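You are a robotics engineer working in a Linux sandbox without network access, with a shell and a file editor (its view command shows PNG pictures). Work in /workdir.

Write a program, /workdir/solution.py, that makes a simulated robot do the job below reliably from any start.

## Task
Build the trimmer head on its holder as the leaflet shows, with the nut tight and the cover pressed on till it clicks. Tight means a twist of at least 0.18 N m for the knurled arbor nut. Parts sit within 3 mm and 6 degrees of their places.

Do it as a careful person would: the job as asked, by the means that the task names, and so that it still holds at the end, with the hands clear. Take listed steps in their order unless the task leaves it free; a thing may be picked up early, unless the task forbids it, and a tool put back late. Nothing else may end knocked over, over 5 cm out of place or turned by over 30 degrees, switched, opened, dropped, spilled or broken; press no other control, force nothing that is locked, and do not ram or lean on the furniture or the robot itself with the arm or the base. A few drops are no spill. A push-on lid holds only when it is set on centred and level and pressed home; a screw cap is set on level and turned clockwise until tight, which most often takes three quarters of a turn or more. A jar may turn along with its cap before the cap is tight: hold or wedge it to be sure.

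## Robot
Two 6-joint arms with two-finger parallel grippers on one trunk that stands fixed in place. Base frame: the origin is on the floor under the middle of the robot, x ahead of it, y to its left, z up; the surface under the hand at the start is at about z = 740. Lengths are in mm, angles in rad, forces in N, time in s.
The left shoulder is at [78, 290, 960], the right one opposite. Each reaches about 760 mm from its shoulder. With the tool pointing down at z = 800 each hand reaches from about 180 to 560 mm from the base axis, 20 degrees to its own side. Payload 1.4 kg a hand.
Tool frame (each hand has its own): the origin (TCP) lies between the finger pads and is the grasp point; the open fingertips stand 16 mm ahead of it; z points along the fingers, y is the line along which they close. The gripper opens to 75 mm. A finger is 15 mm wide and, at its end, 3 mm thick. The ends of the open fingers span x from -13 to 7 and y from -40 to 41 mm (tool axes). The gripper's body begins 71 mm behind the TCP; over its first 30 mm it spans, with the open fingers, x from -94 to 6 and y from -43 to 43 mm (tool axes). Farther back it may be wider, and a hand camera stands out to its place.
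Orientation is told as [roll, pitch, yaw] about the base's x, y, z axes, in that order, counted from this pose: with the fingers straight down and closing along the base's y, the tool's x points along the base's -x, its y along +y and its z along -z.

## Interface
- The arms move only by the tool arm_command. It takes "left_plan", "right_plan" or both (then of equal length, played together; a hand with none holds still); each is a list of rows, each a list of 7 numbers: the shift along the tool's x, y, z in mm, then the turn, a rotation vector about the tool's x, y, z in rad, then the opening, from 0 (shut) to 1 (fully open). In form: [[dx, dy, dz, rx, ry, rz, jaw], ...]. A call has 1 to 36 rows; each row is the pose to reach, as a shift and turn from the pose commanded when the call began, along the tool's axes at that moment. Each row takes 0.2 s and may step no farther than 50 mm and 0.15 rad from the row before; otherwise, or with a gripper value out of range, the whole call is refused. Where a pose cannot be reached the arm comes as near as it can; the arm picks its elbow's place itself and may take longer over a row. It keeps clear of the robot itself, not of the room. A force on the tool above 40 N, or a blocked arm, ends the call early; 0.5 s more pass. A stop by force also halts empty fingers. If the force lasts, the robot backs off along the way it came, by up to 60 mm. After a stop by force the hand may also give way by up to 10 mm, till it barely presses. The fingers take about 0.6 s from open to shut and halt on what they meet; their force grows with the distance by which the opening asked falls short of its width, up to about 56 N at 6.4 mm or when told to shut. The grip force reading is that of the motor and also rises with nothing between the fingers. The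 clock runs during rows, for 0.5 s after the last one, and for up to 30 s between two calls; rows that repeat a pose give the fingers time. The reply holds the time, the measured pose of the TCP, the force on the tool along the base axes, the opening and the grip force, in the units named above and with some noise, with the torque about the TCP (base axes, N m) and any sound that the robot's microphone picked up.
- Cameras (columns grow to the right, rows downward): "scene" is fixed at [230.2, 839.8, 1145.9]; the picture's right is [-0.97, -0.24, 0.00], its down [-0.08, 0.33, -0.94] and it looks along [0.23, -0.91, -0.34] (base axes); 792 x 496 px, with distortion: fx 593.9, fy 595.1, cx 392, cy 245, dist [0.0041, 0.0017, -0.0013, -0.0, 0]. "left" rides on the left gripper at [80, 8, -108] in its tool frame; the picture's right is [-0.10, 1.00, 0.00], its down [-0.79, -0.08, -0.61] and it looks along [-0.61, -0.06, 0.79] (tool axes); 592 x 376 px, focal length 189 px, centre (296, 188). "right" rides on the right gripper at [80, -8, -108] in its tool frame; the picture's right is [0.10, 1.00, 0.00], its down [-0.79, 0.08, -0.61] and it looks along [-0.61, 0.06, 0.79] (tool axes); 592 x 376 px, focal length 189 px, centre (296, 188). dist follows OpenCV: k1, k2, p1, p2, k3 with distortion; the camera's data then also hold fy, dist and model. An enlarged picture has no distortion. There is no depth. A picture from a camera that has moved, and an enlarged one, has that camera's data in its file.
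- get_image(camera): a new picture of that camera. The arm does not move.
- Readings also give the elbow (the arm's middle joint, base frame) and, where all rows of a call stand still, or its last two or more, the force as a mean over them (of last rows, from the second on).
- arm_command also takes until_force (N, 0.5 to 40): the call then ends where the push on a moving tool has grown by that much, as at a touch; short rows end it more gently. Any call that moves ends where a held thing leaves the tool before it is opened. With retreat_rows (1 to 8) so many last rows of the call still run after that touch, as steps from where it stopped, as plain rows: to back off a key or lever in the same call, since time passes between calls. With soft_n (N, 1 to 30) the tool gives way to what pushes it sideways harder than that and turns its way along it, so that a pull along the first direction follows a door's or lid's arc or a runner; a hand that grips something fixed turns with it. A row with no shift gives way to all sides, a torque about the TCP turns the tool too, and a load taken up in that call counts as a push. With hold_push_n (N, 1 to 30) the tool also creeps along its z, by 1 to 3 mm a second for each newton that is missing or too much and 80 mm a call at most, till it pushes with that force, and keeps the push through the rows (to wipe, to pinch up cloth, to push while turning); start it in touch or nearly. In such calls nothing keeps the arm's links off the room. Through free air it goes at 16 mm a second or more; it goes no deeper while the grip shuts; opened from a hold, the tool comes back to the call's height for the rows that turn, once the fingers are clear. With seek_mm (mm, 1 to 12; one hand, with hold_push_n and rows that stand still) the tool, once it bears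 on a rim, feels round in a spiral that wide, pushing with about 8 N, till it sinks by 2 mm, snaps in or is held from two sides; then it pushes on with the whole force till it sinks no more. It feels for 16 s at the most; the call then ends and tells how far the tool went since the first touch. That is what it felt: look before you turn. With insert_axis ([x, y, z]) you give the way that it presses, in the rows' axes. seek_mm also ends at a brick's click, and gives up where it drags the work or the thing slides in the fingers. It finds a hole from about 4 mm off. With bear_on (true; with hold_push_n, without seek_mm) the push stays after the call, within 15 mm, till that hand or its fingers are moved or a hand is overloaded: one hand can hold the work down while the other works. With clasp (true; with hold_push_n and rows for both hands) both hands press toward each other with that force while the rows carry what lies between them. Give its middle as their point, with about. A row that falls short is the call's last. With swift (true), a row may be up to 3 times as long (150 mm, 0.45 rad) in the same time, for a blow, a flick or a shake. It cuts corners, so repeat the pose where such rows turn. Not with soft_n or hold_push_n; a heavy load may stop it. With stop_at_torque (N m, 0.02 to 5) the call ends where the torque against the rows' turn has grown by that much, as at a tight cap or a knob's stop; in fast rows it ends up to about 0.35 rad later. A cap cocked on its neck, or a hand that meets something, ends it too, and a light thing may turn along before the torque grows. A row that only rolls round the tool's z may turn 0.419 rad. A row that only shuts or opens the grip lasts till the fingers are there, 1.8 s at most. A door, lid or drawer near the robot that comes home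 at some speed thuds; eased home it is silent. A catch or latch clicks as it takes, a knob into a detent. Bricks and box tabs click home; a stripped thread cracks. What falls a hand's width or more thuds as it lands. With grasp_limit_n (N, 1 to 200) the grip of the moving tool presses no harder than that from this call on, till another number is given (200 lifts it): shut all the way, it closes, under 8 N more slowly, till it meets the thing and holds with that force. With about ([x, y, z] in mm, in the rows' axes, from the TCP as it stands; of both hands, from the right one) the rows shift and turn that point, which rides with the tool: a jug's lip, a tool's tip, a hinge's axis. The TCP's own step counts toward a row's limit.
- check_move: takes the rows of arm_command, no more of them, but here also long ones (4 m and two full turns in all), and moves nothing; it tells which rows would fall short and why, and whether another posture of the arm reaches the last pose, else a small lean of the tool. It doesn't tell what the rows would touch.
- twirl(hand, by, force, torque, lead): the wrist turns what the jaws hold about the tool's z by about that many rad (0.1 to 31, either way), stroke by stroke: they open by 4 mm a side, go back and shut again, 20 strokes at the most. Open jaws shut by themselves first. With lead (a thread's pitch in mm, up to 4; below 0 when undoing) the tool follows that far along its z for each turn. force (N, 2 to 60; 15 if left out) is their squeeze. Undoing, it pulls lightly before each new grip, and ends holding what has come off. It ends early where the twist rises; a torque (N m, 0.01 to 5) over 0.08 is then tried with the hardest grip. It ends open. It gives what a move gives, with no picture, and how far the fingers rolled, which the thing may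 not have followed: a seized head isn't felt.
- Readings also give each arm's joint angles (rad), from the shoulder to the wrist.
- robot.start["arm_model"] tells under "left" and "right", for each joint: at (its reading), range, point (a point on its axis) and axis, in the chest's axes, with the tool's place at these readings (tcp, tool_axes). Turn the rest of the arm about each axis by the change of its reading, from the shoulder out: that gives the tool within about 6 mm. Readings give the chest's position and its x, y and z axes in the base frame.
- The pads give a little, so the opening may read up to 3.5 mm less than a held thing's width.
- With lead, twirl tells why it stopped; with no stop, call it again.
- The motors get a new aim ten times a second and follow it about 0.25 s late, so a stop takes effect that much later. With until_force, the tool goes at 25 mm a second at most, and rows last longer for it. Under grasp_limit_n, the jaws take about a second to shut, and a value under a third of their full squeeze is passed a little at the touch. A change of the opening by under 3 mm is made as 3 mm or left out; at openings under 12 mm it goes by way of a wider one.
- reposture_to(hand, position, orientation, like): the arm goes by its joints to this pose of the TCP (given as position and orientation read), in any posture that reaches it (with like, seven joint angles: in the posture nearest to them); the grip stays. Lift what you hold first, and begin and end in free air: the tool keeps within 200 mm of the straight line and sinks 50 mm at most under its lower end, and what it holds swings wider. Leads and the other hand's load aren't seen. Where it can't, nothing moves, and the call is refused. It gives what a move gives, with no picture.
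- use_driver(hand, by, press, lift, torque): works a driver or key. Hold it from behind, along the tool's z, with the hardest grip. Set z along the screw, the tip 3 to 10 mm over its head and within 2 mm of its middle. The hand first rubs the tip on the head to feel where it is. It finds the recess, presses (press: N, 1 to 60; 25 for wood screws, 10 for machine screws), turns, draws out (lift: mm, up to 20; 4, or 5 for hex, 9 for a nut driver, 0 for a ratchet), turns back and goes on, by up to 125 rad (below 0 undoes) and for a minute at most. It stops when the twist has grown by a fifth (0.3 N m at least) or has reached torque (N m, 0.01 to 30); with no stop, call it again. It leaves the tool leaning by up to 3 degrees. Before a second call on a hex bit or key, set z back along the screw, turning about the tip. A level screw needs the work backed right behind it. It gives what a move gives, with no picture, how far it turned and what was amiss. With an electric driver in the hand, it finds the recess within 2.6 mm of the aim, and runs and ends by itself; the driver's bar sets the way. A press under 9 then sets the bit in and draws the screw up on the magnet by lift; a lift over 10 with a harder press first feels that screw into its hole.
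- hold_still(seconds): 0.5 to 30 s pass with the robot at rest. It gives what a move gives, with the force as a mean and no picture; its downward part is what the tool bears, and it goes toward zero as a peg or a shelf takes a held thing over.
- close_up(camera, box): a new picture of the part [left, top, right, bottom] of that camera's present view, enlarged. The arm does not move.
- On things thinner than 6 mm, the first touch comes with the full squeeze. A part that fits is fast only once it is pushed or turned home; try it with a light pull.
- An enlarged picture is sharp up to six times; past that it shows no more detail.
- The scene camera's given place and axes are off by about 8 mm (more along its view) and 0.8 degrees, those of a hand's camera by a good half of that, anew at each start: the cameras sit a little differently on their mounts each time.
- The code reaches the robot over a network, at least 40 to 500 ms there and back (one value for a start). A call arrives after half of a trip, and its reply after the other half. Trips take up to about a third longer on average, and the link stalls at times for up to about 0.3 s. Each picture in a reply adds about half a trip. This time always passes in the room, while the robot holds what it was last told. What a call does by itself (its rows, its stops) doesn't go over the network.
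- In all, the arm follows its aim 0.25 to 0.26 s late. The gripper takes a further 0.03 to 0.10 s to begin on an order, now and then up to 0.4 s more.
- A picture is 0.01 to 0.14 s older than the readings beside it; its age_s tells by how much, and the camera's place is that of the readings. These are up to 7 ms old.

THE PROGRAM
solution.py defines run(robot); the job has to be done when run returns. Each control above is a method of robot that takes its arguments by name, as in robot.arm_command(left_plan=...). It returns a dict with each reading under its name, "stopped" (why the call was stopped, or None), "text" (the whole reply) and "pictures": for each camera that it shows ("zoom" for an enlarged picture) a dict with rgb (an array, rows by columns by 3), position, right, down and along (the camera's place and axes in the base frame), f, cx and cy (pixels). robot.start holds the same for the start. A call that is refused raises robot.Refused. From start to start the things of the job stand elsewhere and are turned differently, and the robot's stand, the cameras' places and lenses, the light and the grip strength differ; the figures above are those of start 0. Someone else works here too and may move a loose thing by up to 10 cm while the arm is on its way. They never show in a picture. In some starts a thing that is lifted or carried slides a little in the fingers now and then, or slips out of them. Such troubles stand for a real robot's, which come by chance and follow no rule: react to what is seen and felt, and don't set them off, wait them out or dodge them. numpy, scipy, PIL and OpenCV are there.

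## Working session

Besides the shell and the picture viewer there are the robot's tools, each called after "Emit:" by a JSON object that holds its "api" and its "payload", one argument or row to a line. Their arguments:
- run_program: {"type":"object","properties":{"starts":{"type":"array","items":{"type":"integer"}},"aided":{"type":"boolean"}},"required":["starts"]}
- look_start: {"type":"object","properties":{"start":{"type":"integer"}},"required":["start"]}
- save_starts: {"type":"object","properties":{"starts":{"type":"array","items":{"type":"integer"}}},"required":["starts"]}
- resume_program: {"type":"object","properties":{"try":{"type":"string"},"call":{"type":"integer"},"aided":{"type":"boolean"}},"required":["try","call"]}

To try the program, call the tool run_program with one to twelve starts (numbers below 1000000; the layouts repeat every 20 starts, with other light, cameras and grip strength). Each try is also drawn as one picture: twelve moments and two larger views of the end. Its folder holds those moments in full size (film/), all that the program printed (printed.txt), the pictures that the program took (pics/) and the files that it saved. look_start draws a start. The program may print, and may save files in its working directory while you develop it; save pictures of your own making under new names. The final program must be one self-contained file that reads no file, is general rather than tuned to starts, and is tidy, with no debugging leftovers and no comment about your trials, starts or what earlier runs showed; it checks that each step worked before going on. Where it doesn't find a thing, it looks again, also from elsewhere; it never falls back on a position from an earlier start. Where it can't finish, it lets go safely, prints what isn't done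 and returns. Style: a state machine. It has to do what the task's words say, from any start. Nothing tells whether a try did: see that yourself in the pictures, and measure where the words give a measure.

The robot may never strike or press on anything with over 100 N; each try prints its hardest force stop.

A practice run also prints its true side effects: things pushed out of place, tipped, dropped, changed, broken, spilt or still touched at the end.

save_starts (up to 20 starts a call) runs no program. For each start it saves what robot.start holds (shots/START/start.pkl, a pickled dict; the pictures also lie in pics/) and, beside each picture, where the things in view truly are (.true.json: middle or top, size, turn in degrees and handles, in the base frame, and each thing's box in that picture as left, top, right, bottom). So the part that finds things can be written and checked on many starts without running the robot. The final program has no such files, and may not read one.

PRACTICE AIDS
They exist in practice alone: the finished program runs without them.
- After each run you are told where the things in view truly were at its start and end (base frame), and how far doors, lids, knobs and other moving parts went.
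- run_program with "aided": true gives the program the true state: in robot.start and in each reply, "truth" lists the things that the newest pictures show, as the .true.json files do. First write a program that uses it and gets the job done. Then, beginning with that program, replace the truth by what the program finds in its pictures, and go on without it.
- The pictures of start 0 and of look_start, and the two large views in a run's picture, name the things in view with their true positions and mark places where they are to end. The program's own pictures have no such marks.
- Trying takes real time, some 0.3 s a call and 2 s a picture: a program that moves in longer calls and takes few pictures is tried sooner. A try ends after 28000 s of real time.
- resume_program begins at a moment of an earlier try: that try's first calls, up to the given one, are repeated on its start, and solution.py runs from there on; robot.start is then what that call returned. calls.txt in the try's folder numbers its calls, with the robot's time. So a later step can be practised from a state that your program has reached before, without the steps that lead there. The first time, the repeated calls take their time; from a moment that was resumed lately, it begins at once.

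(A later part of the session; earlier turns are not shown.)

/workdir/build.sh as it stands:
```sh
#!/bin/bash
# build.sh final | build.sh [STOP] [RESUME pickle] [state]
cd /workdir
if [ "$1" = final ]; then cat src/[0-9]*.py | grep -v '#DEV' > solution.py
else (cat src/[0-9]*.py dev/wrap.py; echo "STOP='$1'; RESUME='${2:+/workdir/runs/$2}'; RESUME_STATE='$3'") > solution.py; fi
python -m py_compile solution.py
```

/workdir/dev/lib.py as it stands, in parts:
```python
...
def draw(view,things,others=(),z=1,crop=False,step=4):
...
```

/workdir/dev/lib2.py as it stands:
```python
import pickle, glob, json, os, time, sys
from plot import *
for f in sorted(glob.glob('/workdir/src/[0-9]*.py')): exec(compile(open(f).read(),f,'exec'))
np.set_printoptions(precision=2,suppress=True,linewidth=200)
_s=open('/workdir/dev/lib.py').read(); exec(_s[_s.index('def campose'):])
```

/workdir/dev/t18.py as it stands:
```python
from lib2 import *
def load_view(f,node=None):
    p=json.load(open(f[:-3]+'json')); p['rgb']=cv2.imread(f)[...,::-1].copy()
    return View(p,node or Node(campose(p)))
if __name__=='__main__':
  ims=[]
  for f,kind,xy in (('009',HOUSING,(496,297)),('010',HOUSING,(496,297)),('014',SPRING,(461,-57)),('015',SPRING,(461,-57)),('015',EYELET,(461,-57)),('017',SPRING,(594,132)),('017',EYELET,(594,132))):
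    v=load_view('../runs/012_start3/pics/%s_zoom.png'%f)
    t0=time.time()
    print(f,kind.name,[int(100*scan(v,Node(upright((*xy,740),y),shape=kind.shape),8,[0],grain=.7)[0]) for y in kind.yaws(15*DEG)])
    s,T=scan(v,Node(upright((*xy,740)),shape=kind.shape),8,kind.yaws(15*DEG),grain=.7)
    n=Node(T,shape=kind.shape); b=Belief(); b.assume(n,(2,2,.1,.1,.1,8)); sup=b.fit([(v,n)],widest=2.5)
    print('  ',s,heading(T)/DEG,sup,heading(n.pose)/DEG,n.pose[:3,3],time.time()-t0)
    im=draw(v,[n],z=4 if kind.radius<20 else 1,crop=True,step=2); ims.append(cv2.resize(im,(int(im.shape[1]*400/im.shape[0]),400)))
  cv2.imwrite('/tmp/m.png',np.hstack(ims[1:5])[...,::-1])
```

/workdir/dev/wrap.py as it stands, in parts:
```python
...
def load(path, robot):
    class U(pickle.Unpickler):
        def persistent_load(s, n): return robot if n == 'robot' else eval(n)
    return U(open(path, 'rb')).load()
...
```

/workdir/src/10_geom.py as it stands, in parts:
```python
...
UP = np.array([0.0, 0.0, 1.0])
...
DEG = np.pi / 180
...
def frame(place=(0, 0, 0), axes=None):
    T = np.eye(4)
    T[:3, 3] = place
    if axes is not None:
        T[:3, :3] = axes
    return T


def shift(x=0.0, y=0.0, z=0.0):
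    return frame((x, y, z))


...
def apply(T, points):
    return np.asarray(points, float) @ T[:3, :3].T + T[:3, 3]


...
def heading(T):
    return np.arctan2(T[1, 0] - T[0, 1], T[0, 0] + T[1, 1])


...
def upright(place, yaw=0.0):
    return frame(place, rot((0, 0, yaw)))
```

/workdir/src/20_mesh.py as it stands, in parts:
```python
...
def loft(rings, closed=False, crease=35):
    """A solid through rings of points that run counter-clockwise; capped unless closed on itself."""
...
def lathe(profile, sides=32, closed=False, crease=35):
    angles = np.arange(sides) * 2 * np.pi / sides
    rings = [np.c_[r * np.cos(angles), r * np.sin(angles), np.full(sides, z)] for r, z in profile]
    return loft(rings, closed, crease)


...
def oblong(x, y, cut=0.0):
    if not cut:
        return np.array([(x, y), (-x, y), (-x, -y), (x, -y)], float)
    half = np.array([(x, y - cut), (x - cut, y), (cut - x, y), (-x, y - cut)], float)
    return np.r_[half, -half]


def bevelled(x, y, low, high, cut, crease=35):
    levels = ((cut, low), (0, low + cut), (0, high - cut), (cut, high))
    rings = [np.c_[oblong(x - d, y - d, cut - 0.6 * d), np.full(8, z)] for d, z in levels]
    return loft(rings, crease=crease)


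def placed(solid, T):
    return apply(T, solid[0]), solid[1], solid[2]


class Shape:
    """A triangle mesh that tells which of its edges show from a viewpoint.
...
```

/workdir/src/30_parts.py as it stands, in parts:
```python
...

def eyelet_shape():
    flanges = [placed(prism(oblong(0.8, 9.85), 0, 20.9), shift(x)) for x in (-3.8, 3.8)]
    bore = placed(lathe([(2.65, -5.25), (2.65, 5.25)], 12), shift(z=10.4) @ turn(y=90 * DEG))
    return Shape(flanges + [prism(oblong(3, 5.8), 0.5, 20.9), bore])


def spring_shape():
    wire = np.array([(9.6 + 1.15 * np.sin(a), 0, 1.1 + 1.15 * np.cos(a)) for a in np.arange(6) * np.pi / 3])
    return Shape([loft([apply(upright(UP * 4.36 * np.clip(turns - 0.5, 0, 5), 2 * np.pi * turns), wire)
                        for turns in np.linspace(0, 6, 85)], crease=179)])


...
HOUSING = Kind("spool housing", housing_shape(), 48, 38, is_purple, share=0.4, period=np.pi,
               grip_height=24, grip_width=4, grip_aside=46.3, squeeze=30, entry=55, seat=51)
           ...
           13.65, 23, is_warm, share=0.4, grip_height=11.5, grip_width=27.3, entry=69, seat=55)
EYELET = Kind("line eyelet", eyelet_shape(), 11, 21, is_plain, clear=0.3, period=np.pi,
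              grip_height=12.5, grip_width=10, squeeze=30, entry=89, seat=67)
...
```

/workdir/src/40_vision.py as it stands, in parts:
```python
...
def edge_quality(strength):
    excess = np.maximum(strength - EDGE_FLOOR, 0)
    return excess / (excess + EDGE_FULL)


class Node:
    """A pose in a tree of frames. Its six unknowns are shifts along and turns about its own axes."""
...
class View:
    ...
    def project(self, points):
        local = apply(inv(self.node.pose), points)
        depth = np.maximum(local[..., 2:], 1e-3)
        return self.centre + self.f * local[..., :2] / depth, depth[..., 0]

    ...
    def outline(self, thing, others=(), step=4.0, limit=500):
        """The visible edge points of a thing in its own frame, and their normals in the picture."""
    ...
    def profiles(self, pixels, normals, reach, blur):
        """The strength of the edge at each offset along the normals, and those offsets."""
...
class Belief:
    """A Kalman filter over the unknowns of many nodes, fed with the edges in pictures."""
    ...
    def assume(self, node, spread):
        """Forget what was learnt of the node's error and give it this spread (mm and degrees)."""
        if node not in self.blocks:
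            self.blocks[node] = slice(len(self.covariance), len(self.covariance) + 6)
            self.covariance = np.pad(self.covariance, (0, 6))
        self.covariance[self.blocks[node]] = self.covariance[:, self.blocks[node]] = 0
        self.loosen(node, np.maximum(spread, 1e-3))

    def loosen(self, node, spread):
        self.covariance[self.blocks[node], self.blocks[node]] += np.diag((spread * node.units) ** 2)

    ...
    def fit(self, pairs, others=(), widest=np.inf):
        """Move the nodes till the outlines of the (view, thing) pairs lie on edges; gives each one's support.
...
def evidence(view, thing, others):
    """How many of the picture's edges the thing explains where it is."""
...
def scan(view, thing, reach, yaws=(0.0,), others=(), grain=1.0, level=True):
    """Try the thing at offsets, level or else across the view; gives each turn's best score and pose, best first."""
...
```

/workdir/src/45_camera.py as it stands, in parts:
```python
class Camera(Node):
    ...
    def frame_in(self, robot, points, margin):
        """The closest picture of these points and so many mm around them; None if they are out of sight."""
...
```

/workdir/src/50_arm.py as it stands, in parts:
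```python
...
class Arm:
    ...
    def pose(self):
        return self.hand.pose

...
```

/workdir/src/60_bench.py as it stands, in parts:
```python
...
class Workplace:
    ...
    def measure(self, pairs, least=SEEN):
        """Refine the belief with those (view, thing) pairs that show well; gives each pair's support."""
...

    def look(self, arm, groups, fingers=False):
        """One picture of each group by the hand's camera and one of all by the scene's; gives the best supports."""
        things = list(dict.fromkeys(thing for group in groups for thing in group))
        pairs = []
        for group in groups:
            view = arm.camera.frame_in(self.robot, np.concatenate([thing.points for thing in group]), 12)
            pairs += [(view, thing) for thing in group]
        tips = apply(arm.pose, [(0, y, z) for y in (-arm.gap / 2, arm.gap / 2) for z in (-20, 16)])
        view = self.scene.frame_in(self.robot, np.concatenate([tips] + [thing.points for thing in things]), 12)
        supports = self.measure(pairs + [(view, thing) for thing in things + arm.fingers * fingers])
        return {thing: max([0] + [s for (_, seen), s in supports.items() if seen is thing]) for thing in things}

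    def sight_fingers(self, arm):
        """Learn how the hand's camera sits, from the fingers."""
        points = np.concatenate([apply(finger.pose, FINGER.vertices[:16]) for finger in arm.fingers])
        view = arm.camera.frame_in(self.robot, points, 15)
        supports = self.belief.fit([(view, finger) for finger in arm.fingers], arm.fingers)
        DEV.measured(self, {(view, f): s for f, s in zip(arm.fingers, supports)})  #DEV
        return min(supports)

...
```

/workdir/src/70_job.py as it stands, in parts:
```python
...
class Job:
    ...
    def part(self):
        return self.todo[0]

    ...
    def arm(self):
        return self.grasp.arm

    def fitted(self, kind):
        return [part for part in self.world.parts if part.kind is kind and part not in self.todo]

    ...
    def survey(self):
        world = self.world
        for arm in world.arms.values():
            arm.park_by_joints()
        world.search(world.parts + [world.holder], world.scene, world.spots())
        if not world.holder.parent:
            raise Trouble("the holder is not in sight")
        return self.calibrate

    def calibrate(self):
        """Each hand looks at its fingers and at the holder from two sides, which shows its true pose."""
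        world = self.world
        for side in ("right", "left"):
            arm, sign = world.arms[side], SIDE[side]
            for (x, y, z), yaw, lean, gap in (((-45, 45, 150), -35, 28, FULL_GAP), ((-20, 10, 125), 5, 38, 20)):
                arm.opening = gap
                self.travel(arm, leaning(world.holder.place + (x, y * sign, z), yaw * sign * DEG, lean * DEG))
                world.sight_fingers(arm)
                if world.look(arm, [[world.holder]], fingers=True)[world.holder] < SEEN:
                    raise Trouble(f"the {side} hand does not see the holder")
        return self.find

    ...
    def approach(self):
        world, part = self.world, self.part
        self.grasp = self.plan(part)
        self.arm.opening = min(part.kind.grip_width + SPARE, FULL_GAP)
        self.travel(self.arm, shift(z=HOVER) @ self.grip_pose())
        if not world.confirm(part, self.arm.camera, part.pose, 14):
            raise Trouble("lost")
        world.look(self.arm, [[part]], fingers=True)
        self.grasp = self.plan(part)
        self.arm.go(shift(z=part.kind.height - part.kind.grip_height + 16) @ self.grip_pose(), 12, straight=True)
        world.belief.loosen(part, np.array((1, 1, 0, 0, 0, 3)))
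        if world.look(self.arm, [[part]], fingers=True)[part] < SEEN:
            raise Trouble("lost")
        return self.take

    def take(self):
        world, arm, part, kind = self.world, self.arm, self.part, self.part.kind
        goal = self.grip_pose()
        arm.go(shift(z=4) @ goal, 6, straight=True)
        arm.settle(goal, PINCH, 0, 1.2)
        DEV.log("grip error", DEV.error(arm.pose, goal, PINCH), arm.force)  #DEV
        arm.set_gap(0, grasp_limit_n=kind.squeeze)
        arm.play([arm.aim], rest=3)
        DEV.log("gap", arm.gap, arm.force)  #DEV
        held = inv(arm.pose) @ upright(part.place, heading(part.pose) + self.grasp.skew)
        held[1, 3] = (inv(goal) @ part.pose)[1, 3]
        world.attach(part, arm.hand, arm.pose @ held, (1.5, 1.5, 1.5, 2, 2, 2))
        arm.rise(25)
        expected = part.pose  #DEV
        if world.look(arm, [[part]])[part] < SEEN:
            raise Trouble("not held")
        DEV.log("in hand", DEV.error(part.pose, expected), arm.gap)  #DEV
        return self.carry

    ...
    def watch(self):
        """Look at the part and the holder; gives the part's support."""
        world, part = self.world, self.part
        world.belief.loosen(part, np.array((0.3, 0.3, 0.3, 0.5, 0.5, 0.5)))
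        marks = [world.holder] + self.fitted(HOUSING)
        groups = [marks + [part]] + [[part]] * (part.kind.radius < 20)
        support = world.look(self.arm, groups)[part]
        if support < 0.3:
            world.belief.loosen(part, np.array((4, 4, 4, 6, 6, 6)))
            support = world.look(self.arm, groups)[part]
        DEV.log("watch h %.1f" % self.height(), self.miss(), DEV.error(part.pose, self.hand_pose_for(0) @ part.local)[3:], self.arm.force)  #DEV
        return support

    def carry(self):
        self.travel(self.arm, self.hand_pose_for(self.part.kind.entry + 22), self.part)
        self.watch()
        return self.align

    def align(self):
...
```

View /tmp/m.png

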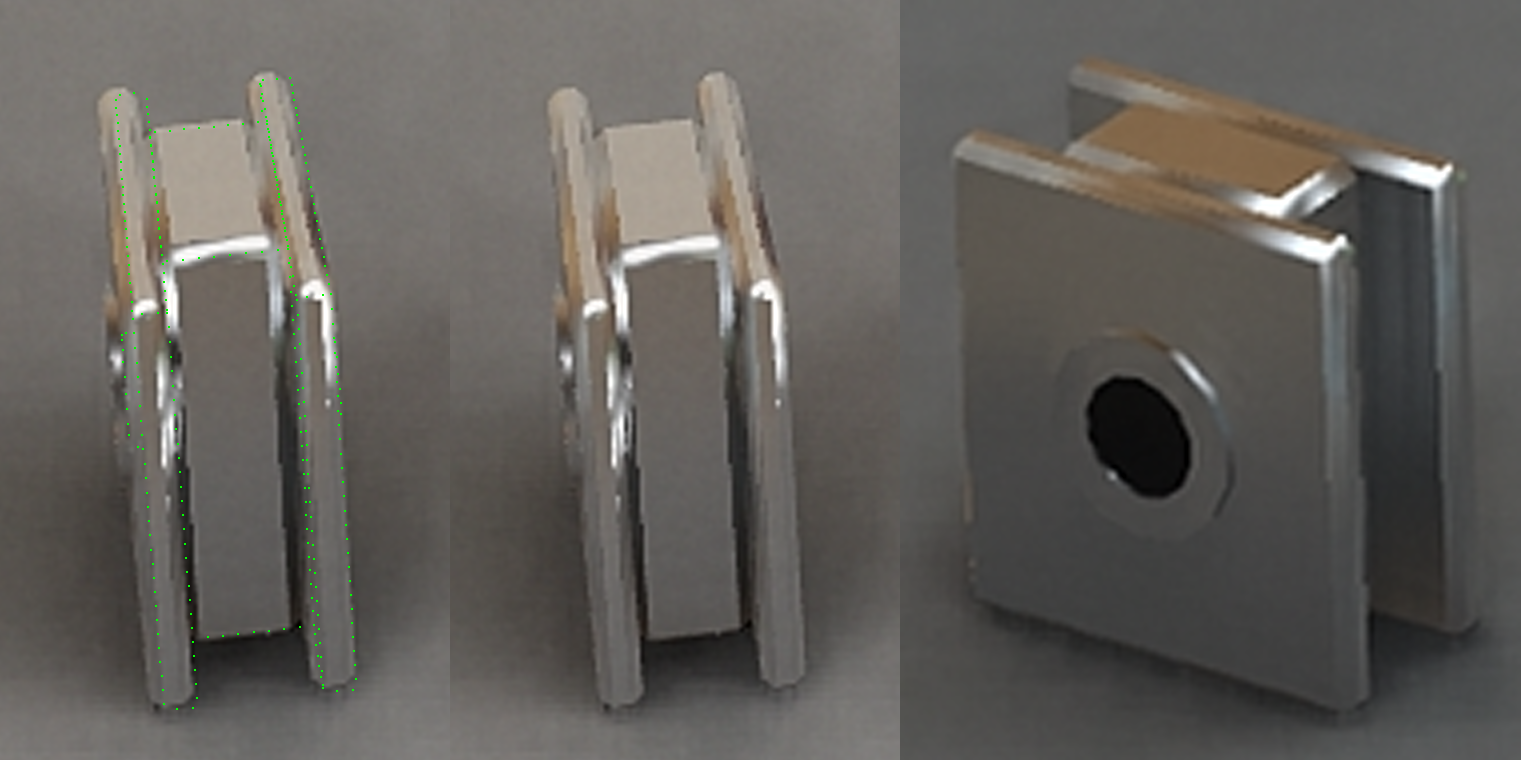

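```bash
cd /workdir/dev; cat t20.py; cat shapefit.py | head -60; python -c "
import json
d=json.load(open('../shots/3/pics/000_scene.true.json'))
print(d if not isinstance(d,list) else '\n'.join(map(str,d)))" | cut -c1-260
```

```text
from t18 import *
v=load_view('../runs/022_start3/pics/355_zoom.png')
s,T=scan(v,Node(upright((481,178,740),-99*DEG),shape=EYELET.shape),20,[0],grain=.7)[0]
n=Node(T,shape=EYELET.shape); b=Belief(); b.assume(n,(3,3,3,2,2,4)); print(b.fit([(v,n)],widest=2.5),n.pose[:3,3],v.scale(n))
a=draw(v,[n],z=4,step=2)[340:1100,1000:1450][::-1,::-1]
c=cv2.resize(v.rgb,None,fx=4,fy=4,interpolation=cv2.INTER_CUBIC)[340:1100,1000:1450][::-1,::-1]
e=cv2.imread('../runs/002_start3/pics/007_zoom.png')[...,::-1]
e=cv2.resize(e[265:430,465:600],None,fx=4.6,fy=4.61,interpolation=cv2.INTER_CUBIC)[:760]
cv2.imwrite('/tmp/m.png',np.hstack([a,c,e])[...,::-1])
from lib import *
import shapes_par as sp
def joint(pairs,free,kinds,Pm,freeze={},others=lambda v,t:(),reaches=(2,1,0.6,0.5),sig=1.0):
    """kinds: thing->kind"""
    names=[(k,a) for k in sorted(set(kinds.values())) for a in Pm[k] if a not in freeze.get(k,())and freeze.get(k)!='all']
    col={n:6*i for i,n in enumerate(free)}; N=6*len(free); P0={n:Pm[n[0]][n[1]] for n in names}
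    st=np.r_[np.concatenate([n.spread for n in free])**-2.,np.full(len(names),sig**-2.)]
    verts=lambda k,p:np.concatenate([s[0] for s in sp.MAKE[k](p)])
    for span in reaches:
        SH={k:Shape(sp.MAKE[k](Pm[k])) for k in set(kinds.values())}
        for t,k in kinds.items(): t.shape=SH[k]
        spans=[np.clip(span*v.f/v.project(apply(t.pose,t.shape.middle))[1],2.5,60) for v,t in pairs]
        ms=[Match(v,t,others(v,t),1.3*px) for (v,t),px in zip(pairs,spans)]
        dV={(k,a):(verts(k,{**Pm[k],a:Pm[k][a]+0.01})-SH[k].vertices)/0.01 for k,a in names}
        for part in (0.6,0.5,0.4,0.3,0.25,0.25):
            V={k:verts(k,Pm[k]) for k in SH}
            A=np.diag(st); b=-st*np.r_[np.concatenate([as_vector(inv(n.prior)@n.local) for n in free]),[Pm[k][a]-P0[k,a] for k,a in names]]
            for m,px in zip(ms,spans):
                if not len(m.points): m.support=np.zeros(1); continue
                k=kinds[m.thing]; e,t=m.source
                m.points=V[k][e[:,0]]*(1-t)+V[k][e[:,1]]*t
                width=max(px*part,0.7); g,w=m.residuals(width); w=w/(width**2*(2+w.sum()/100))
                s=m.slopes(); idx=[];Js=[]
                for sign,end in ((1,m.thing),(-1,m.view.node)):
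                    for n in end.chain():
                        if n in col:
                            T=n.pose; Js.append(sign*np.c_[s@T[:3,:3],np.cross(m.world-T[:3,3],s)@T[:3,:3]]); idx+=list(range(col[n],col[n]+6))
                so=s@m.thing.pose[:3,:3]
                for i,(kk,a) in enumerate(names):
                    if kk==k: d=dV[kk,a]; Js.append(np.sum(so*(d[e[:,0]]*(1-t)+d[e[:,1]]*t),1)[:,None]); idx.append(N+i)
                J=np.concatenate(Js,1); idx=np.array(idx)
                np.add.at(A,(idx[:,None],idx[None]),J.T@(J*w[:,None])); np.add.at(b,idx,J.T@(g*w))
            C=np.linalg.inv(A); x=C@b
            for n,k in col.items(): n.local=n.local@as_frame(x[k:k+6])
            for i,(k,a) in enumerate(names): Pm[k][a]=float(Pm[k][a]+x[N+i])
    SH={k:Shape(sp.MAKE[k](Pm[k])) for k in set(kinds.values())}
    for t,k in kinds.items(): t.shape=SH[k]
    for k in SH: print(k,' '.join('%s=%.2f(%d)'%(a,Pm[k][a],100*np.sqrt(C[N+i,N+i])) for i,(kk,a) in enumerate(names) if kk==k),'sup %.2f'%np.mean([m.support.mean() for m in ms if kinds[m.thing]==k]))
def tile(ims,cols,w,h,path='/tmp/a.png'):
    grid([cv2.resize(i,None,fx=min(w/i.shape[1],h/i.shape[0]),fy=min(w/i.shape[1],h/i.shape[0]),interpolation=cv2.INTER_AREA) for i in ims],cols,path)
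{'time_s': 0.0, 'things': [{'name': 'guard cup', 'centre': [376.0, 86.0, 746.0], 'size': [56.0, 56.0, 13.0], 'yaw': -98.0, 'tilt': 0, 'foot_top_z': [740.0, 753.0], 'box': [402, 338, 444, 365]}, {'name': 'spool housing', 'centre': [492.0, 307.0, 759.0], 'size':
```

```bash
cd /workdir/dev; python -c "
import json
d=json.load(open('../shots/3/pics/000_scene.true.json'))
for t in d['things']: print({k:v for k,v in t.items() if k!='box'})
for s in range(20):
  d=json.load(open('../shots/%d/pics/000_scene.true.json'%s))
  print(s,[(t['name'].split()[-1][:3],t['size']) for t in d['things'] if 'eyelet' in t['name'] or 'spring' in t['name'] or 'cover' in t['name'] or 'wound' in t['name']])" | cut -c1-240
```

```text
{'name': 'guard cup', 'centre': [376.0, 86.0, 746.0], 'size': [56.0, 56.0, 13.0], 'yaw': -98.0, 'tilt': 0, 'foot_top_z': [740.0, 753.0]}
{'name': 'spool housing', 'centre': [492.0, 307.0, 759.0], 'size': [96.0, 96.0, 38.0], 'yaw': -92.0, 'tilt': 0, 'foot_top_z': [740.0, 778.0]}
{'name': 'line eyelet', 'centre': [481.0, 178.0, 751.0], 'size': [10.0, 20.0, 22.0], 'yaw': -99.0, 'tilt': 0, 'foot_top_z': [740.0, 761.0]}
{'name': 'line eyelet', 'centre': [589.0, 141.0, 751.0], 'size': [10.0, 20.0, 22.0], 'yaw': -68.0, 'tilt': 0, 'foot_top_z': [740.0, 761.0]}
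{'name': 'spool spring', 'centre': [451.0, -39.0, 752.0], 'size': [22.0, 21.0, 24.0], 'yaw': -123.0, 'tilt': 0, 'foot_top_z': [740.0, 764.0]}
{'name': 'wound spool', 'centre': [465.0, -288.0, 771.0], 'size': [77.0, 77.0, 63.0], 'yaw': -110.0, 'tilt': 0, 'foot_top_z': [740.0, 803.0]}
{'name': 'knurled arbor nut', 'centre': [391.0, -112.0, 751.0], 'size': [27.0, 27.0, 23.0], 'yaw': -121.0, 'tilt': 0, 'foot_top_z': [740.0, 763.0]}
{'name': 'spool cover', 'centre': [613.0, -312.0, 750.0], 'size': [109.0, 109.0, 21.0], 'yaw': -62.0, 'tilt': 0, 'foot_top_z': [740.0, 761.0]}
0 [('eye', [10.0, 20.0, 22.0]), ('eye', [10.0, 20.0, 22.0]), ('spr', [22.0, 21.0, 24.0]), ('spo', [77.0, 77.0, 63.0]), ('cov', [109.0, 109.0, 21.0])]
1 [('eye', [10.0, 20.0, 22.0]), ('eye', [10.0, 20.0, 22.0]), ('spr', [22.0, 21.0, 24.0]), ('spo', [77.0, 77.0, 63.0]), ('cov', [109.0, 109.0, 21.0])]
2 [('eye', [10.0, 20.0, 22.0]), ('eye', [10.0, 20.0, 22.0]), ('spr', [22.0, 21.0, 24.0]), ('spo', [77.0, 77.0, 63.0]), ('cov', [109.0, 109.0, 21.0])]
3 [('eye', [10.0, 20.0, 22.0]), ('eye', [10.0, 20.0, 22.0]), ('spr', [22.0, 21.0, 24.0]), ('spo', [77.0, 77.0, 63.0]), ('cov', [109.0, 109.0, 21.0])]
4 [('eye', [10.0, 20.0, 22.0]), ('eye', [10.0, 20.0, 22.0]), ('spr', [22.0, 21.0, 24.0]), ('spo', [77.0, 77.0, 63.0]), ('cov', [109.0, 109.0, 21.0])]
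5 [('eye', [10.0, 20.0, 22.0]), ('eye', [10.0, 20.0, 22.0]), ('spr', [22.0, 21.0, 24.0]), ('spo', [77.0, 77.0, 63.0]), ('cov', [109.0, 109.0, 21.0])]
6 [('eye', [10.0, 20.0, 22.0]), ('eye', [10.0, 20.0, 22.0]), ('spr', [22.0, 21.0, 24.0]), ('spo', [77.0, 77.0, 63.0]), ('cov', [109.0, 109.0, 21.0])]
7 [('eye', [10.0, 20.0, 22.0]), ('eye', [10.0, 20.0, 22.0]), ('spr', [22.0, 21.0, 24.0]), ('spo', [77.0, 77.0, 63.0]), ('cov', [109.0, 109.0, 21.0])]
8 [('eye', [10.0, 20.0, 22.0]), ('eye', [10.0, 20.0, 22.0]), ('spr', [22.0, 21.0, 24.0]), ('spo', [77.0, 77.0, 63.0]), ('cov', [109.0, 109.0, 21.0])]
9 [('eye', [10.0, 20.0, 22.0]), ('eye', [10.0, 20.0, 22.0]), ('spr', [22.0, 21.0, 24.0]), ('spo', [77.0, 77.0, 63.0]), ('cov', [109.0, 109.0, 21.0])]
10 [('eye', [10.0, 20.0, 22.0]), ('eye', [10.0, 20.0, 22.0]), ('spr', [22.0, 21.0, 24.0]), ('spo', [77.0, 77.0, 63.0]), ('cov', [109.0, 109.0, 21.0])]
11 [('eye', [10.0, 20.0, 22.0]), ('eye', [10.0, 20.0, 22.0]), ('spr', [22.0, 21.0, 24.0]), ('spo', [77.0, 77.0, 63.0]), ('cov', [109.0, 109.0, 21.0])]
12 [('eye', [10.0, 20.0, 22.0]), ('eye', [10.0, 20.0, 22.0]), ('spr', [22.0, 21.0, 24.0]), ('spo', [77.0, 77.0, 63.0]), ('cov', [109.0, 109.0, 21.0])]
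13 [('eye', [10.0, 20.0, 22.0]), ('eye', [10.0, 20.0, 22.0]), ('spr', [22.0, 21.0, 24.0]), ('spo', [77.0, 77.0, 63.0]), ('cov', [109.0, 109.0, 21.0])]
14 [('eye', [10.0, 20.0, 22.0]), ('eye', [10.0, 20.0, 22.0]), ('spr', [22.0, 21.0, 24.0]), ('spo', [77.0, 77.0, 63.0]), ('cov', [109.0, 109.0, 21.0])]
15 [('eye', [10.0, 20.0, 22.0]), ('eye', [10.0, 20.0, 22.0]), ('spr', [22.0, 21.0, 24.0]), ('spo', [77.0, 77.0, 63.0]), ('cov', [109.0, 109.0, 21.0])]
16 [('eye', [10.0, 20.0, 22.0]), ('eye', [10.0, 20.0, 22.0]), ('spr', [22.0, 21.0, 24.0]), ('spo', [77.0, 77.0, 63.0]), ('cov', [109.0, 109.0, 21.0])]
17 [('eye', [10.0, 20.0, 22.0]), ('eye', [10.0, 20.0, 22.0]), ('spr', [22.0, 21.0, 24.0]), ('spo', [77.0, 77.0, 63.0]), ('cov', [109.0, 109.0, 21.0])]
18 [('eye', [10.0, 20.0, 22.0]), ('eye', [10.0, 20.0, 22.0]), ('spr', [22.0, 21.0, 24.0]), ('spo', [77.0, 77.0, 63.0]), ('cov', [109.0, 109.0, 21.0])]
19 [('eye', [10.0, 20.0, 22.0]), ('eye', [10.0, 20.0, 22.0]), ('spr', [22.0, 21.0, 24.0]), ('spo', [77.0, 77.0, 63.0]), ('cov', [109.0, 109.0, 21.0])]
```

```bash
cd /workdir/dev; cat > t21.py <<'E'
from t18 import *
def shape(xo=4.6,xi=3.0,L=10,H=21.5,b=0.4,cw=2.8,cl=5.9,cb=1.0,ct=21.5,c0=0.5):
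    sideways = frame((0, 0, H/2), [[0, 0, 1], [1, 0, 0], [0, 1, 0]])
    t=(xo-xi)/2
    fl=loft([np.c_[oblong(L-d,H/2-d),np.full(4,x)] for d,x in ((b,-t),(0,0),(b,t))],crease=58)
    solids=[placed(fl,shift(x)@sideways) for x in (-(xo+xi)/2,(xo+xi)/2)]
    solids+=[bevelled(cw,cl,c0,ct,cb,crease=30), placed(lathe([(2.65,-5.2),(2.65,5.2)],12),sideways)]
    return Shape(solids)
def old():
    return EYELET.shape
v=load_view('../runs/022_start3/pics/355_zoom.png')
w=load_view('../runs/002_start3/pics/007_zoom.png')
if __name__=='__main__':
  ims=[]
  for view,xy,yaw in ((v,(481,185),-99),(w,(589,141),-68)):
    for sh in (old(),shape(),shape(4.9,3.2,cw=3,cb=.8)):
        res=[]
        s,T=scan(view,Node(upright((*xy,740),yaw*DEG),shape=sh),25,np.arange(-4,5)*4*DEG,grain=.7)[0]
        for dx in (0,-7.6,7.6):
            n=Node(T@shift(dx),shape=sh); b=Belief(); b.assume(n,(3,3,3,2,2,4)); sup=b.fit([(view,n)],widest=2.5)
            res.append('%.2f ev %.0f %s %.1f'%(sup[0],evidence(view,n,[]),n.pose[:3,3],heading(n.pose)/DEG))
            if dx==0: im=draw(view,[n],z=4,crop=True,step=2)[::-1,::-1]; ims.append(cv2.resize(im,(int(im.shape[1]*500/im.shape[0]),500),interpolation=cv2.INTER_AREA))
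        print('%.2f'%s,res)
  rows=[np.hstack(ims[:3]),np.hstack(ims[3:])]; W=max(r.shape[1] for r in rows)
  cv2.imwrite('/tmp/m.png',np.vstack([np.pad(r,((0,0),(0,W-r.shape[1]),(0,0))) for r in rows])[...,::-1])
E
python t21.py
```

```text
0.13 ['0.30 ev 68 [486.49 175.4  742.94] -100.4', '0.22 ev 26 [492.69 181.81 739.3 ] -100.5', '0.14 ev 21 [488.97 167.39 739.99] -105.0']
0.12 ['0.27 ev 73 [483.59 176.39 744.38] -98.1', '0.12 ev 25 [492.22 182.03 737.62] -97.7', '0.15 ev 20 [488.97 167.14 738.71] -100.7']
0.13 ['0.34 ev 88 [485.59 175.91 742.94] -99.6', '0.16 ev 25 [489.04 182.63 739.95] -99.9', '0.19 ev 29 [492.07 166.17 737.19] -100.9']
0.19 ['0.45 ev 81 [599.04 125.1  739.81] -62.9', '0.45 ev 83 [596.66 128.73 741.82] -62.6', '0.43 ev 78 [601.16 121.91 738.04] -63.2']
0.19 ['0.42 ev 99 [596.94 127.67 740.98] -65.8', '0.42 ev 91 [595.09 131.4  742.95] -62.2', '0.42 ev 97 [598.86 124.77 739.34] -66.0']
0.19 ['0.42 ev 99 [598.49 124.91 739.49] -67.1', '0.35 ev 76 [593.86 133.15 743.55] -62.0', '0.44 ev 98 [600.67 121.56 737.64] -67.3']
```

View /tmp/m.png

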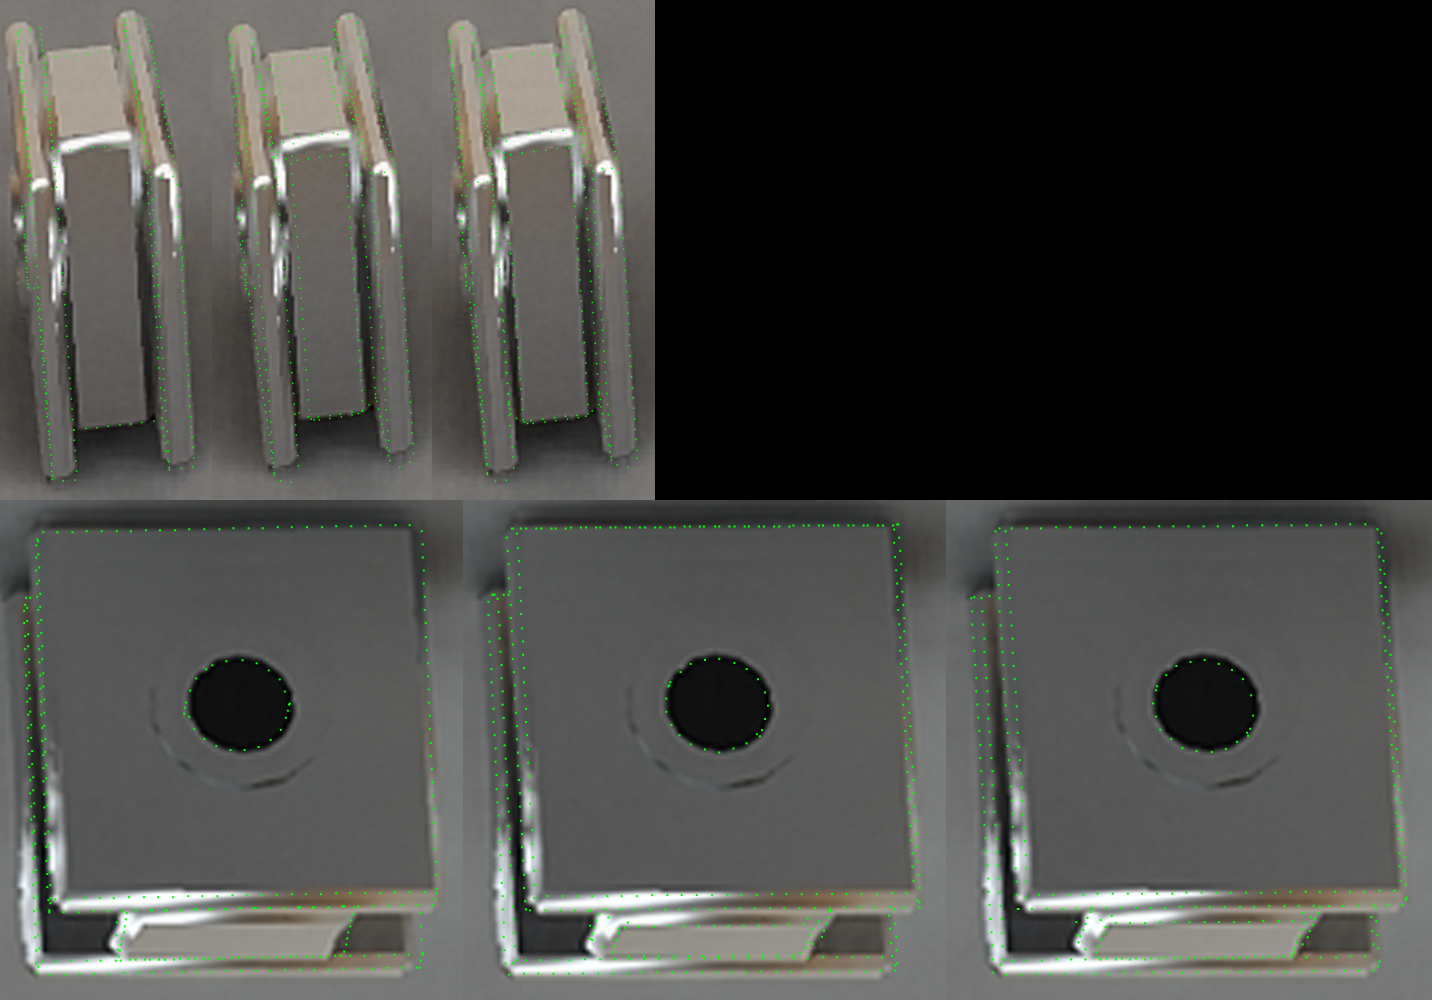

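```bash
cd /workdir/dev; cat > t22.py <<'E'
from t21 import *
P=dict(xo=4.9,xi=3.2,H=21.3,b=0.4,cw=3,cl=5.9,cb=0.8,ct=21.3,c0=0.5)
sh=shape(**P); items=[]
for view,xy,yaw in ((v,(481,185),-99),(w,(589,141),-68),(w,(481,178),-99)):
    s,T=scan(view,Node(upright((*xy,740),yaw*DEG),shape=sh),25,np.arange(-4,5)*4*DEG,grain=.7)[0]
    n=Node(T,shape=sh); b=Belief(); b.assume(n,(3,3,3,2,2,4)); print(s,b.fit([(view,n)],widest=2.5),n.pose[:3,3]); items.append([view,n.pose])
def score(P,keep=False):
    sh=shape(**P); out=[]
    for it in items:
        n=Node(it[1],shape=sh); b=Belief(); b.assume(n,(1,1,1,1,1,1)); b.fit([(it[0],n)],widest=0.6)
        p,nn=it[0].outline(n,step=2); px=it[0].project(apply(n.pose,p))[0]
        st,of=it[0].profiles(px,nn,1,0.8); out.append(edge_quality(st[:,np.abs(of)<0.6].max(1)).mean())
        if keep: it[1]=n.pose
    return np.array(out)
best=score(P,True).sum()
for step in (.3,.2,.1,.1):
    for k in P:
        for sg in (1,-1):
            while 1:
                Q={**P,k:P[k]+sg*step}
                if k=='b' and not 0.25<Q[k]<0.47: break
                s=score(Q).sum()
                if s>best+0.002: P=Q; best=score(P,True).sum(); best=max(best,s)
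                else: break
    print({k:round(x,2) for k,x in P.items()},score(P))
sh=shape(**P); ims=[]
for view,T in items:
    im=draw(view,[Node(T,shape=sh)],z=4,crop=True,step=2)[::-1,::-1]; ims.append(cv2.resize(im,(int(im.shape[1]*600/im.shape[0]),600),interpolation=cv2.INTER_AREA))
cv2.imwrite('/tmp/m.png',np.hstack(ims)[...,::-1])
E
time python t22.py
```

```text
0.12572283301994938 [0.33158779072759037] [486.94 175.61 741.88]
0.1985044507473278 [0.43119691813112593] [597.29 127.16 740.71]
0.16186298315940653 [0.3675374428895612] [489.51 161.75 739.3 ]
{'xo': 4.9, 'xi': 2.9, 'H': 21.0, 'b': 0.4, 'cw': 3, 'cl': 5.9, 'cb': 0.5, 'ct': 21.3, 'c0': -0.1} [0.57 0.63 0.53]
{'xo': 4.9, 'xi': 2.9, 'H': 21.0, 'b': 0.4, 'cw': 3, 'cl': 5.9, 'cb': 0.5, 'ct': 21.3, 'c0': -0.1} [0.57 0.63 0.53]
{'xo': 4.9, 'xi': 2.8, 'H': 21.0, 'b': 0.4, 'cw': 2.9, 'cl': 5.8, 'cb': 0.5, 'ct': 21.3, 'c0': -0.1} [0.57 0.63 0.54]
{'xo': 4.9, 'xi': 2.8, 'H': 21.0, 'b': 0.4, 'cw': 2.9, 'cl': 5.8, 'cb': 0.5, 'ct': 21.3, 'c0': -0.1} [0.57 0.63 0.54]
real	0m3.530s
user	0m4.293s
sys	0m0.162s
```

View /tmp/m.png

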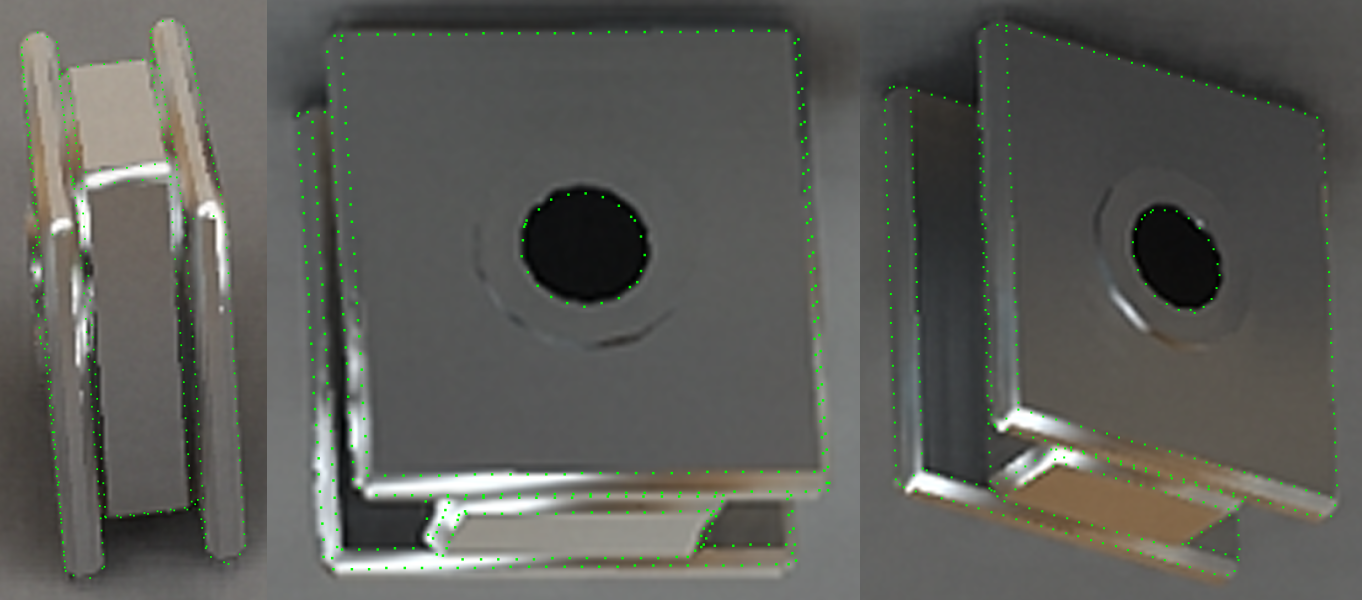

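```bash
cd /workdir; python - <<'E'
import re
def sub(f,a,b):
    s=open(f).read(); assert a in s,(f,a); open(f,'w').write(s.replace(a,b,1))
s=open('src/30_parts.py').read()
a=s[s.index('def eyelet_shape'):s.index('def spring_shape')]
sub('src/30_parts.py',a,'''def eyelet_shape():
    sideways = frame((0, 0, 10.6), [[0, 0, 1], [1, 0, 0], [0, 1, 0]])
    flange = loft([np.c_[oblong(10 - inset, 10.6 - inset), np.full(4, x)] for inset, x in ((0.4, -1), (0, 0), (0.4, 1))],
                  crease=58)
    bore = placed(lathe([(2.65, -5.2), (2.65, 5.2)], 12), sideways)
    return Shape([bevelled(2.9, 5.9, 0, 21.2, 0.6, crease=30), bore]
                 + [placed(flange, shift(x) @ sideways) for x in (-3.92, 3.92)])


''')
sub('src/30_parts.py','is_plain, clear=0.3,','is_plain, clear=0.26,')
s=open('src/60_bench.py').read()
a=s[s.index('    def look('):s.index('    def sight_fingers')]
sub('src/60_bench.py',a,'''    def look(self, arm, things, closely=None, fingers=False):
        """Measure things with the hand's camera and the scene's, one of them closely too; gives their best supports."""
        points = np.concatenate([thing.points for thing in things])
        tips = apply(arm.pose, [(0, y, z) for y in (-arm.gap / 2, arm.gap / 2) for z in (-20, 16)])
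        views = [arm.camera.frame_in(self.robot, points, 12)]
        if closely:
            views.append(arm.camera.frame_in(self.robot, np.r_[closely.points, closely.points - 15 * UP], 10))
        pairs = list(product(views, things))
        view = self.scene.frame_in(self.robot, np.r_[tips, points], 12)
        supports = self.measure(pairs + [(view, thing) for thing in things + arm.fingers * fingers])
        return {thing: max([0] + [s for (_, seen), s in supports.items() if seen is thing]) for thing in things}

''')
s=open('src/70_job.py').read()
s=s.replace('[[world.holder]]','[world.holder]').replace('[[part]], fingers','[part], fingers').replace('world.look(arm, [[part]])','world.look(arm, [part])')
s=s.replace('''        groups = [marks + [part]] + [[part]] * (part.kind.radius < 20)
        support = world.look(self.arm, groups)[part]''','''        closely = part if part.kind.radius < 20 else None
        support = world.look(self.arm, marks + [part], closely)[part]''').replace('world.look(self.arm, groups)[part]','world.look(self.arm, marks + [part], closely)[part]')
s=s.replace('''self.part.kind.entry + 22), self.part)
''','''self.part.kind.entry + 22), self.part)
        for housing in self.fitted(HOUSING):
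            self.world.belief.loosen(housing, np.array((0.7, 0.7, 0.2, 0.3, 0.3, 2)))
''')
open('src/70_job.py','w').write(s)
E
./build.sh find:spring 022_start3/s302.pkl
```

```text
(no output)
```

Emit:
{"api": "resume_program", "payload": {
  "try": "022_start3",
  "call": 302
}}

```text
start 3: the program ran to its end; ended at 729 s after 80 calls; force stops 0; side effects: none; picture: runs/023_start3/film.png
truly, at the start (base frame, mm): guard cup middle [376.0, 86.0, 746.0], turned -98.0 degrees; spool housing middle [492.0, 307.0, 759.0], turned -92.0 degrees; line eyelet middle [481.0, 178.0, 751.0], turned -99.0 degrees; line eyelet middle [589.0, 141.0, 751.0], turned -68.0 degrees; spool spring middle [451.0, -39.0, 752.0], turned -123.0 degrees; wound spool middle [465.0, -288.0, 771.0], turned -110.0 degrees; knurled arbor nut middle [391.0, -112.0, 751.0], turned -121.0 degrees; spool cover middle [613.0, -312.0, 750.0], turned -62.0 degrees
truly, at the end (base frame, mm): guard cup middle [550.0, 0.0, 784.0], turned -115.0 degrees; spool housing middle [550.0, 0.0, 810.0], turned -88.0 degrees; line eyelet middle [551.0, -45.0, 818.0], turned -87.0 degrees; line eyelet middle [548.0, 45.0, 818.0], turned -88.0 degrees; spool spring middle [451.0, -39.0, 752.0], turned -123.0 degrees; wound spool middle [465.0, -288.0, 771.0], turned -110.0 degrees; knurled arbor nut middle [550.0, 0.0, 806.0], turned -102.0 degrees; spool cover middle [613.0, -312.0, 750.0], turned -62.0 degrees; leaflet middle [773.0, 47.0, 873.0], turned -100.0 degrees
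```

```bash
cd /workdir; cut -c1-170 runs/023_start3/log.txt | grep -v guess
```

```text
[302 0s] == approach:eyelet
[302 0s] plan line eyelet left [  2.2 -10.   40.    0.    0.    1.3]
[306 623s]   v050 confirmed l:eyel 100
[308 623s]   v051  l:eyel 44 | s:eyel 42,f 46,f 42
[308 623s] plan line eyelet left [ 2.2 -8.8 40.   0.   0.   1.3]
[311 626s]   v052  l:eyel 45 | s:eyel 39,f 55,f 33
[311 626s] == take:eyelet
[313 632s]    settle 1 h -0.1 [ 0.66 -0.09] [-1.22 -2.13 -2.26 -0.11  0.85  0.51]
[313 632s] grip error [ 0.6 -0.1 -0.1  0.  -0.1  0.1] [-1.1 -0.1  0.1]
[315 635s] gap 9.0 [ 0.19 -0.32 -0.01]
[318 636s]   v053  l:eyel 53 | s:eyel 39
[318 636s] in hand [-0.3  0.6 -0.4  0.2  0.1  0.2] 9.0
[318 636s] == carry:eyelet
[323 641s]   v054  l:hold 56,hous 47,eyel 54 | l:hous 57,eyel 56 | s:hold 56,hous 50,eyel 47
[323 641s] watch h 112.8 [-0.86  1.53] [-0.3 -0.3 -2.4] [-4.53  4.2  -1.02]
[323 641s] == align:eyelet
[331 670s]    settle 7 h 5.7 [0.15 0.31] [ -1.61  -0.09 -13.36   5.77   1.3    0.04]
[334 670s]   v055  l:hold 53,hous 49,eyel 41 | l:hous 58,eyel 46 | s:hold 52,hous 51,eyel 52
[334 670s] watch h 93.8 [ 1.08 -0.49] [-0.   0.3  0.4] [ 0.6 -0.2 -0.7]
[334 670s]    settle 0 h 4.8 [0.33 0.15] [ -1.61  -0.09 -13.36   5.77   1.3    0.04]
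[334 670s] == insert:eyelet
[335 674s] sunk h 87.8 [-1.73  1.39] [-2.22  2.14  2.07]
[336 680s] wiggled h 80.4 [-1.53 -0.6 ] [-1.12  2.53  0.3 ]
[337 681s] lower h 67.5 [-0.39  0.1 ] [ 4.11 -3.54  0.51]
[340 681s]   v056  l:hold 53,hous 57,eyel 52 | l:hold 26,hous 58,eyel 49 | s:hold 49,hous 49,eyel 50
[340 681s] watch h 67.0 [-0.22  0.32] [0.  0.5 0.5] [ 4.11 -3.54  0.51]
[340 681s] == release:eyelet
[345 685s]   v057  l:hold 53,hous 50,eyel 45 | l:hold 34,hous 42,eyel 45 | s:hold 55,hous 49,eyel 51
[345 685s] watch h 67.1 [-0.3   0.57] [ 0.8 -0.1  0.1] [-1.27  1.27 -1.07]
[345 685s] == find:eyelet
[345 685s] == approach:eyelet
[345 685s] plan line eyelet left [ 1.8 28.9 28.   0.   0.   3.6]
[348 690s]   v058 confirmed l:eyel 100
[350 690s]   v059  l:eyel 46 | s:eyel 45,f 55
[350 690s] plan line eyelet left [ 1.7 22.8 28.   0.   0.   3.5]
[353 693s]   v060  l:eyel 46 | s:eyel 41,f 68
[353 693s] == take:eyelet
[356 703s]    settle 2 h 0.7 [ 0.46 -0.03] [ -1.49   0.05 -10.12   6.     0.2   -0.55]
[356 703s] grip error [ 0.7 -0.1  0.7  0.1 -0.2  0.1] [-0.8  0.8  0.7]
[358 706s] gap 9.2 [ 0.08 -0.06 -0.07]
[361 707s]   v061  l:eyel 42 | s:eyel 43
[361 707s] in hand [-0.4  0.9 -0.4  0.2  0.2  1.1] 9.2
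[361 707s] == carry:eyelet
[366 711s]   v062  l:hold 52,hous 48,eyel 48 | l:hous 53,eyel 50 | s:hold 52,hous 49,eyel 60
[366 711s] watch h 108.1 [-0.88  0.4 ] [ 0.3  1.  -0.7] [ 3.94 -2.56  0.38]
[366 711s] == align:eyelet
[368 717s]    settle 1 h 4.8 [-0.2  -0.45] [ -1.92  -0.51 -10.89   6.7   -0.17  -1.19]
[371 717s]   v063  l:hold 54,hous 50,eyel 44 | l:hous 53,eyel 51 | s:hold 50,hous 47,eyel 65
[371 717s] watch h 94.2 [ 1.37 -0.36] [-0.2  0.2 -0.1] [-0.9  1.3 -0.9]
[371 717s]    settle 0 h 5.2 [0.35 0.23] [ -1.92  -0.51 -10.89   6.7   -0.17  -1.19]
[371 717s] == insert:eyelet
[372 721s] sunk h 86.2 [-1.32  0.32] [-3.09  1.91  0.48]
[373 723s] lower h 75.0 [0.08 0.66] [ 4.38 -2.49  0.29]
[374 724s] lower h 66.8 [0.16 0.91] [ 2.53 -1.12  0.64]
[377 724s]   v064  l:hold 54,hous 45,eyel 41 | l:hold 28,hous 45,eyel 47 | s:hold 46,hous 46,eyel 65
[377 724s] watch h 67.0 [-0.04  0.36] [-0.  0.  0.] [ 2.53 -1.12  0.64]
[377 724s] == release:eyelet
[382 728s]   v065  l:hold 50,hous 50,eyel 40 | l:hold 30,hous 45,eyel 44 | s:hold 53,hous 51,eyel 56
[382 728s] watch h 67.0 [0.   0.32] [-0.3  0.2 -0.1] [-1.2   0.6  -1.47]
[382 728s] == find:spring
[382 728s] cpu 6 [('holder', [551.1, 7.7, 737.6], 1), ('cup', [551.1, 7.3, 775.6], -19), ('housing', [551.5, 8.0, 788.6], -86), ('nut', [551.5, 7.9, 792.7], 0), ('eyelet'
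```

```bash
cd /workdir; ./build.sh align:spool 023_start3/s382.pkl
```

```text
(no output)
```

Emit:
{"api": "resume_program", "payload": {
  "try": "023_start3",
  "call": 382
}}

```text
start 3: the program ran to its end; ended at 830 s after 72 calls; force stops 0; side effects: th spool is still touched; picture: runs/024_start3/film.png
truly, at the start (base frame, mm): guard cup middle [376.0, 86.0, 746.0], turned -98.0 degrees; spool housing middle [492.0, 307.0, 759.0], turned -92.0 degrees; line eyelet middle [481.0, 178.0, 751.0], turned -99.0 degrees; line eyelet middle [589.0, 141.0, 751.0], turned -68.0 degrees; spool spring middle [451.0, -39.0, 752.0], turned -123.0 degrees; wound spool middle [465.0, -288.0, 771.0], turned -110.0 degrees; knurled arbor nut middle [391.0, -112.0, 751.0], turned -121.0 degrees; spool cover middle [613.0, -312.0, 750.0], turned -62.0 degrees
truly, at the end (base frame, mm): guard cup middle [550.0, 0.0, 784.0], turned -115.0 degrees; spool housing middle [550.0, 0.0, 810.0], turned -88.0 degrees; line eyelet middle [551.0, -45.0, 818.0], turned -87.0 degrees; line eyelet middle [548.0, 45.0, 818.0], turned -88.0 degrees; spool spring middle [549.0, -1.0, 823.0], turned -116.0 degrees; wound spool middle [545.0, 2.0, 883.0], turned -83.0 degrees; knurled arbor nut middle [550.0, 0.0, 806.0], turned -102.0 degrees; spool cover middle [613.0, -312.0, 750.0], turned -62.0 degrees; leaflet middle [773.0, 47.0, 873.0], turned -100.0 degrees
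```

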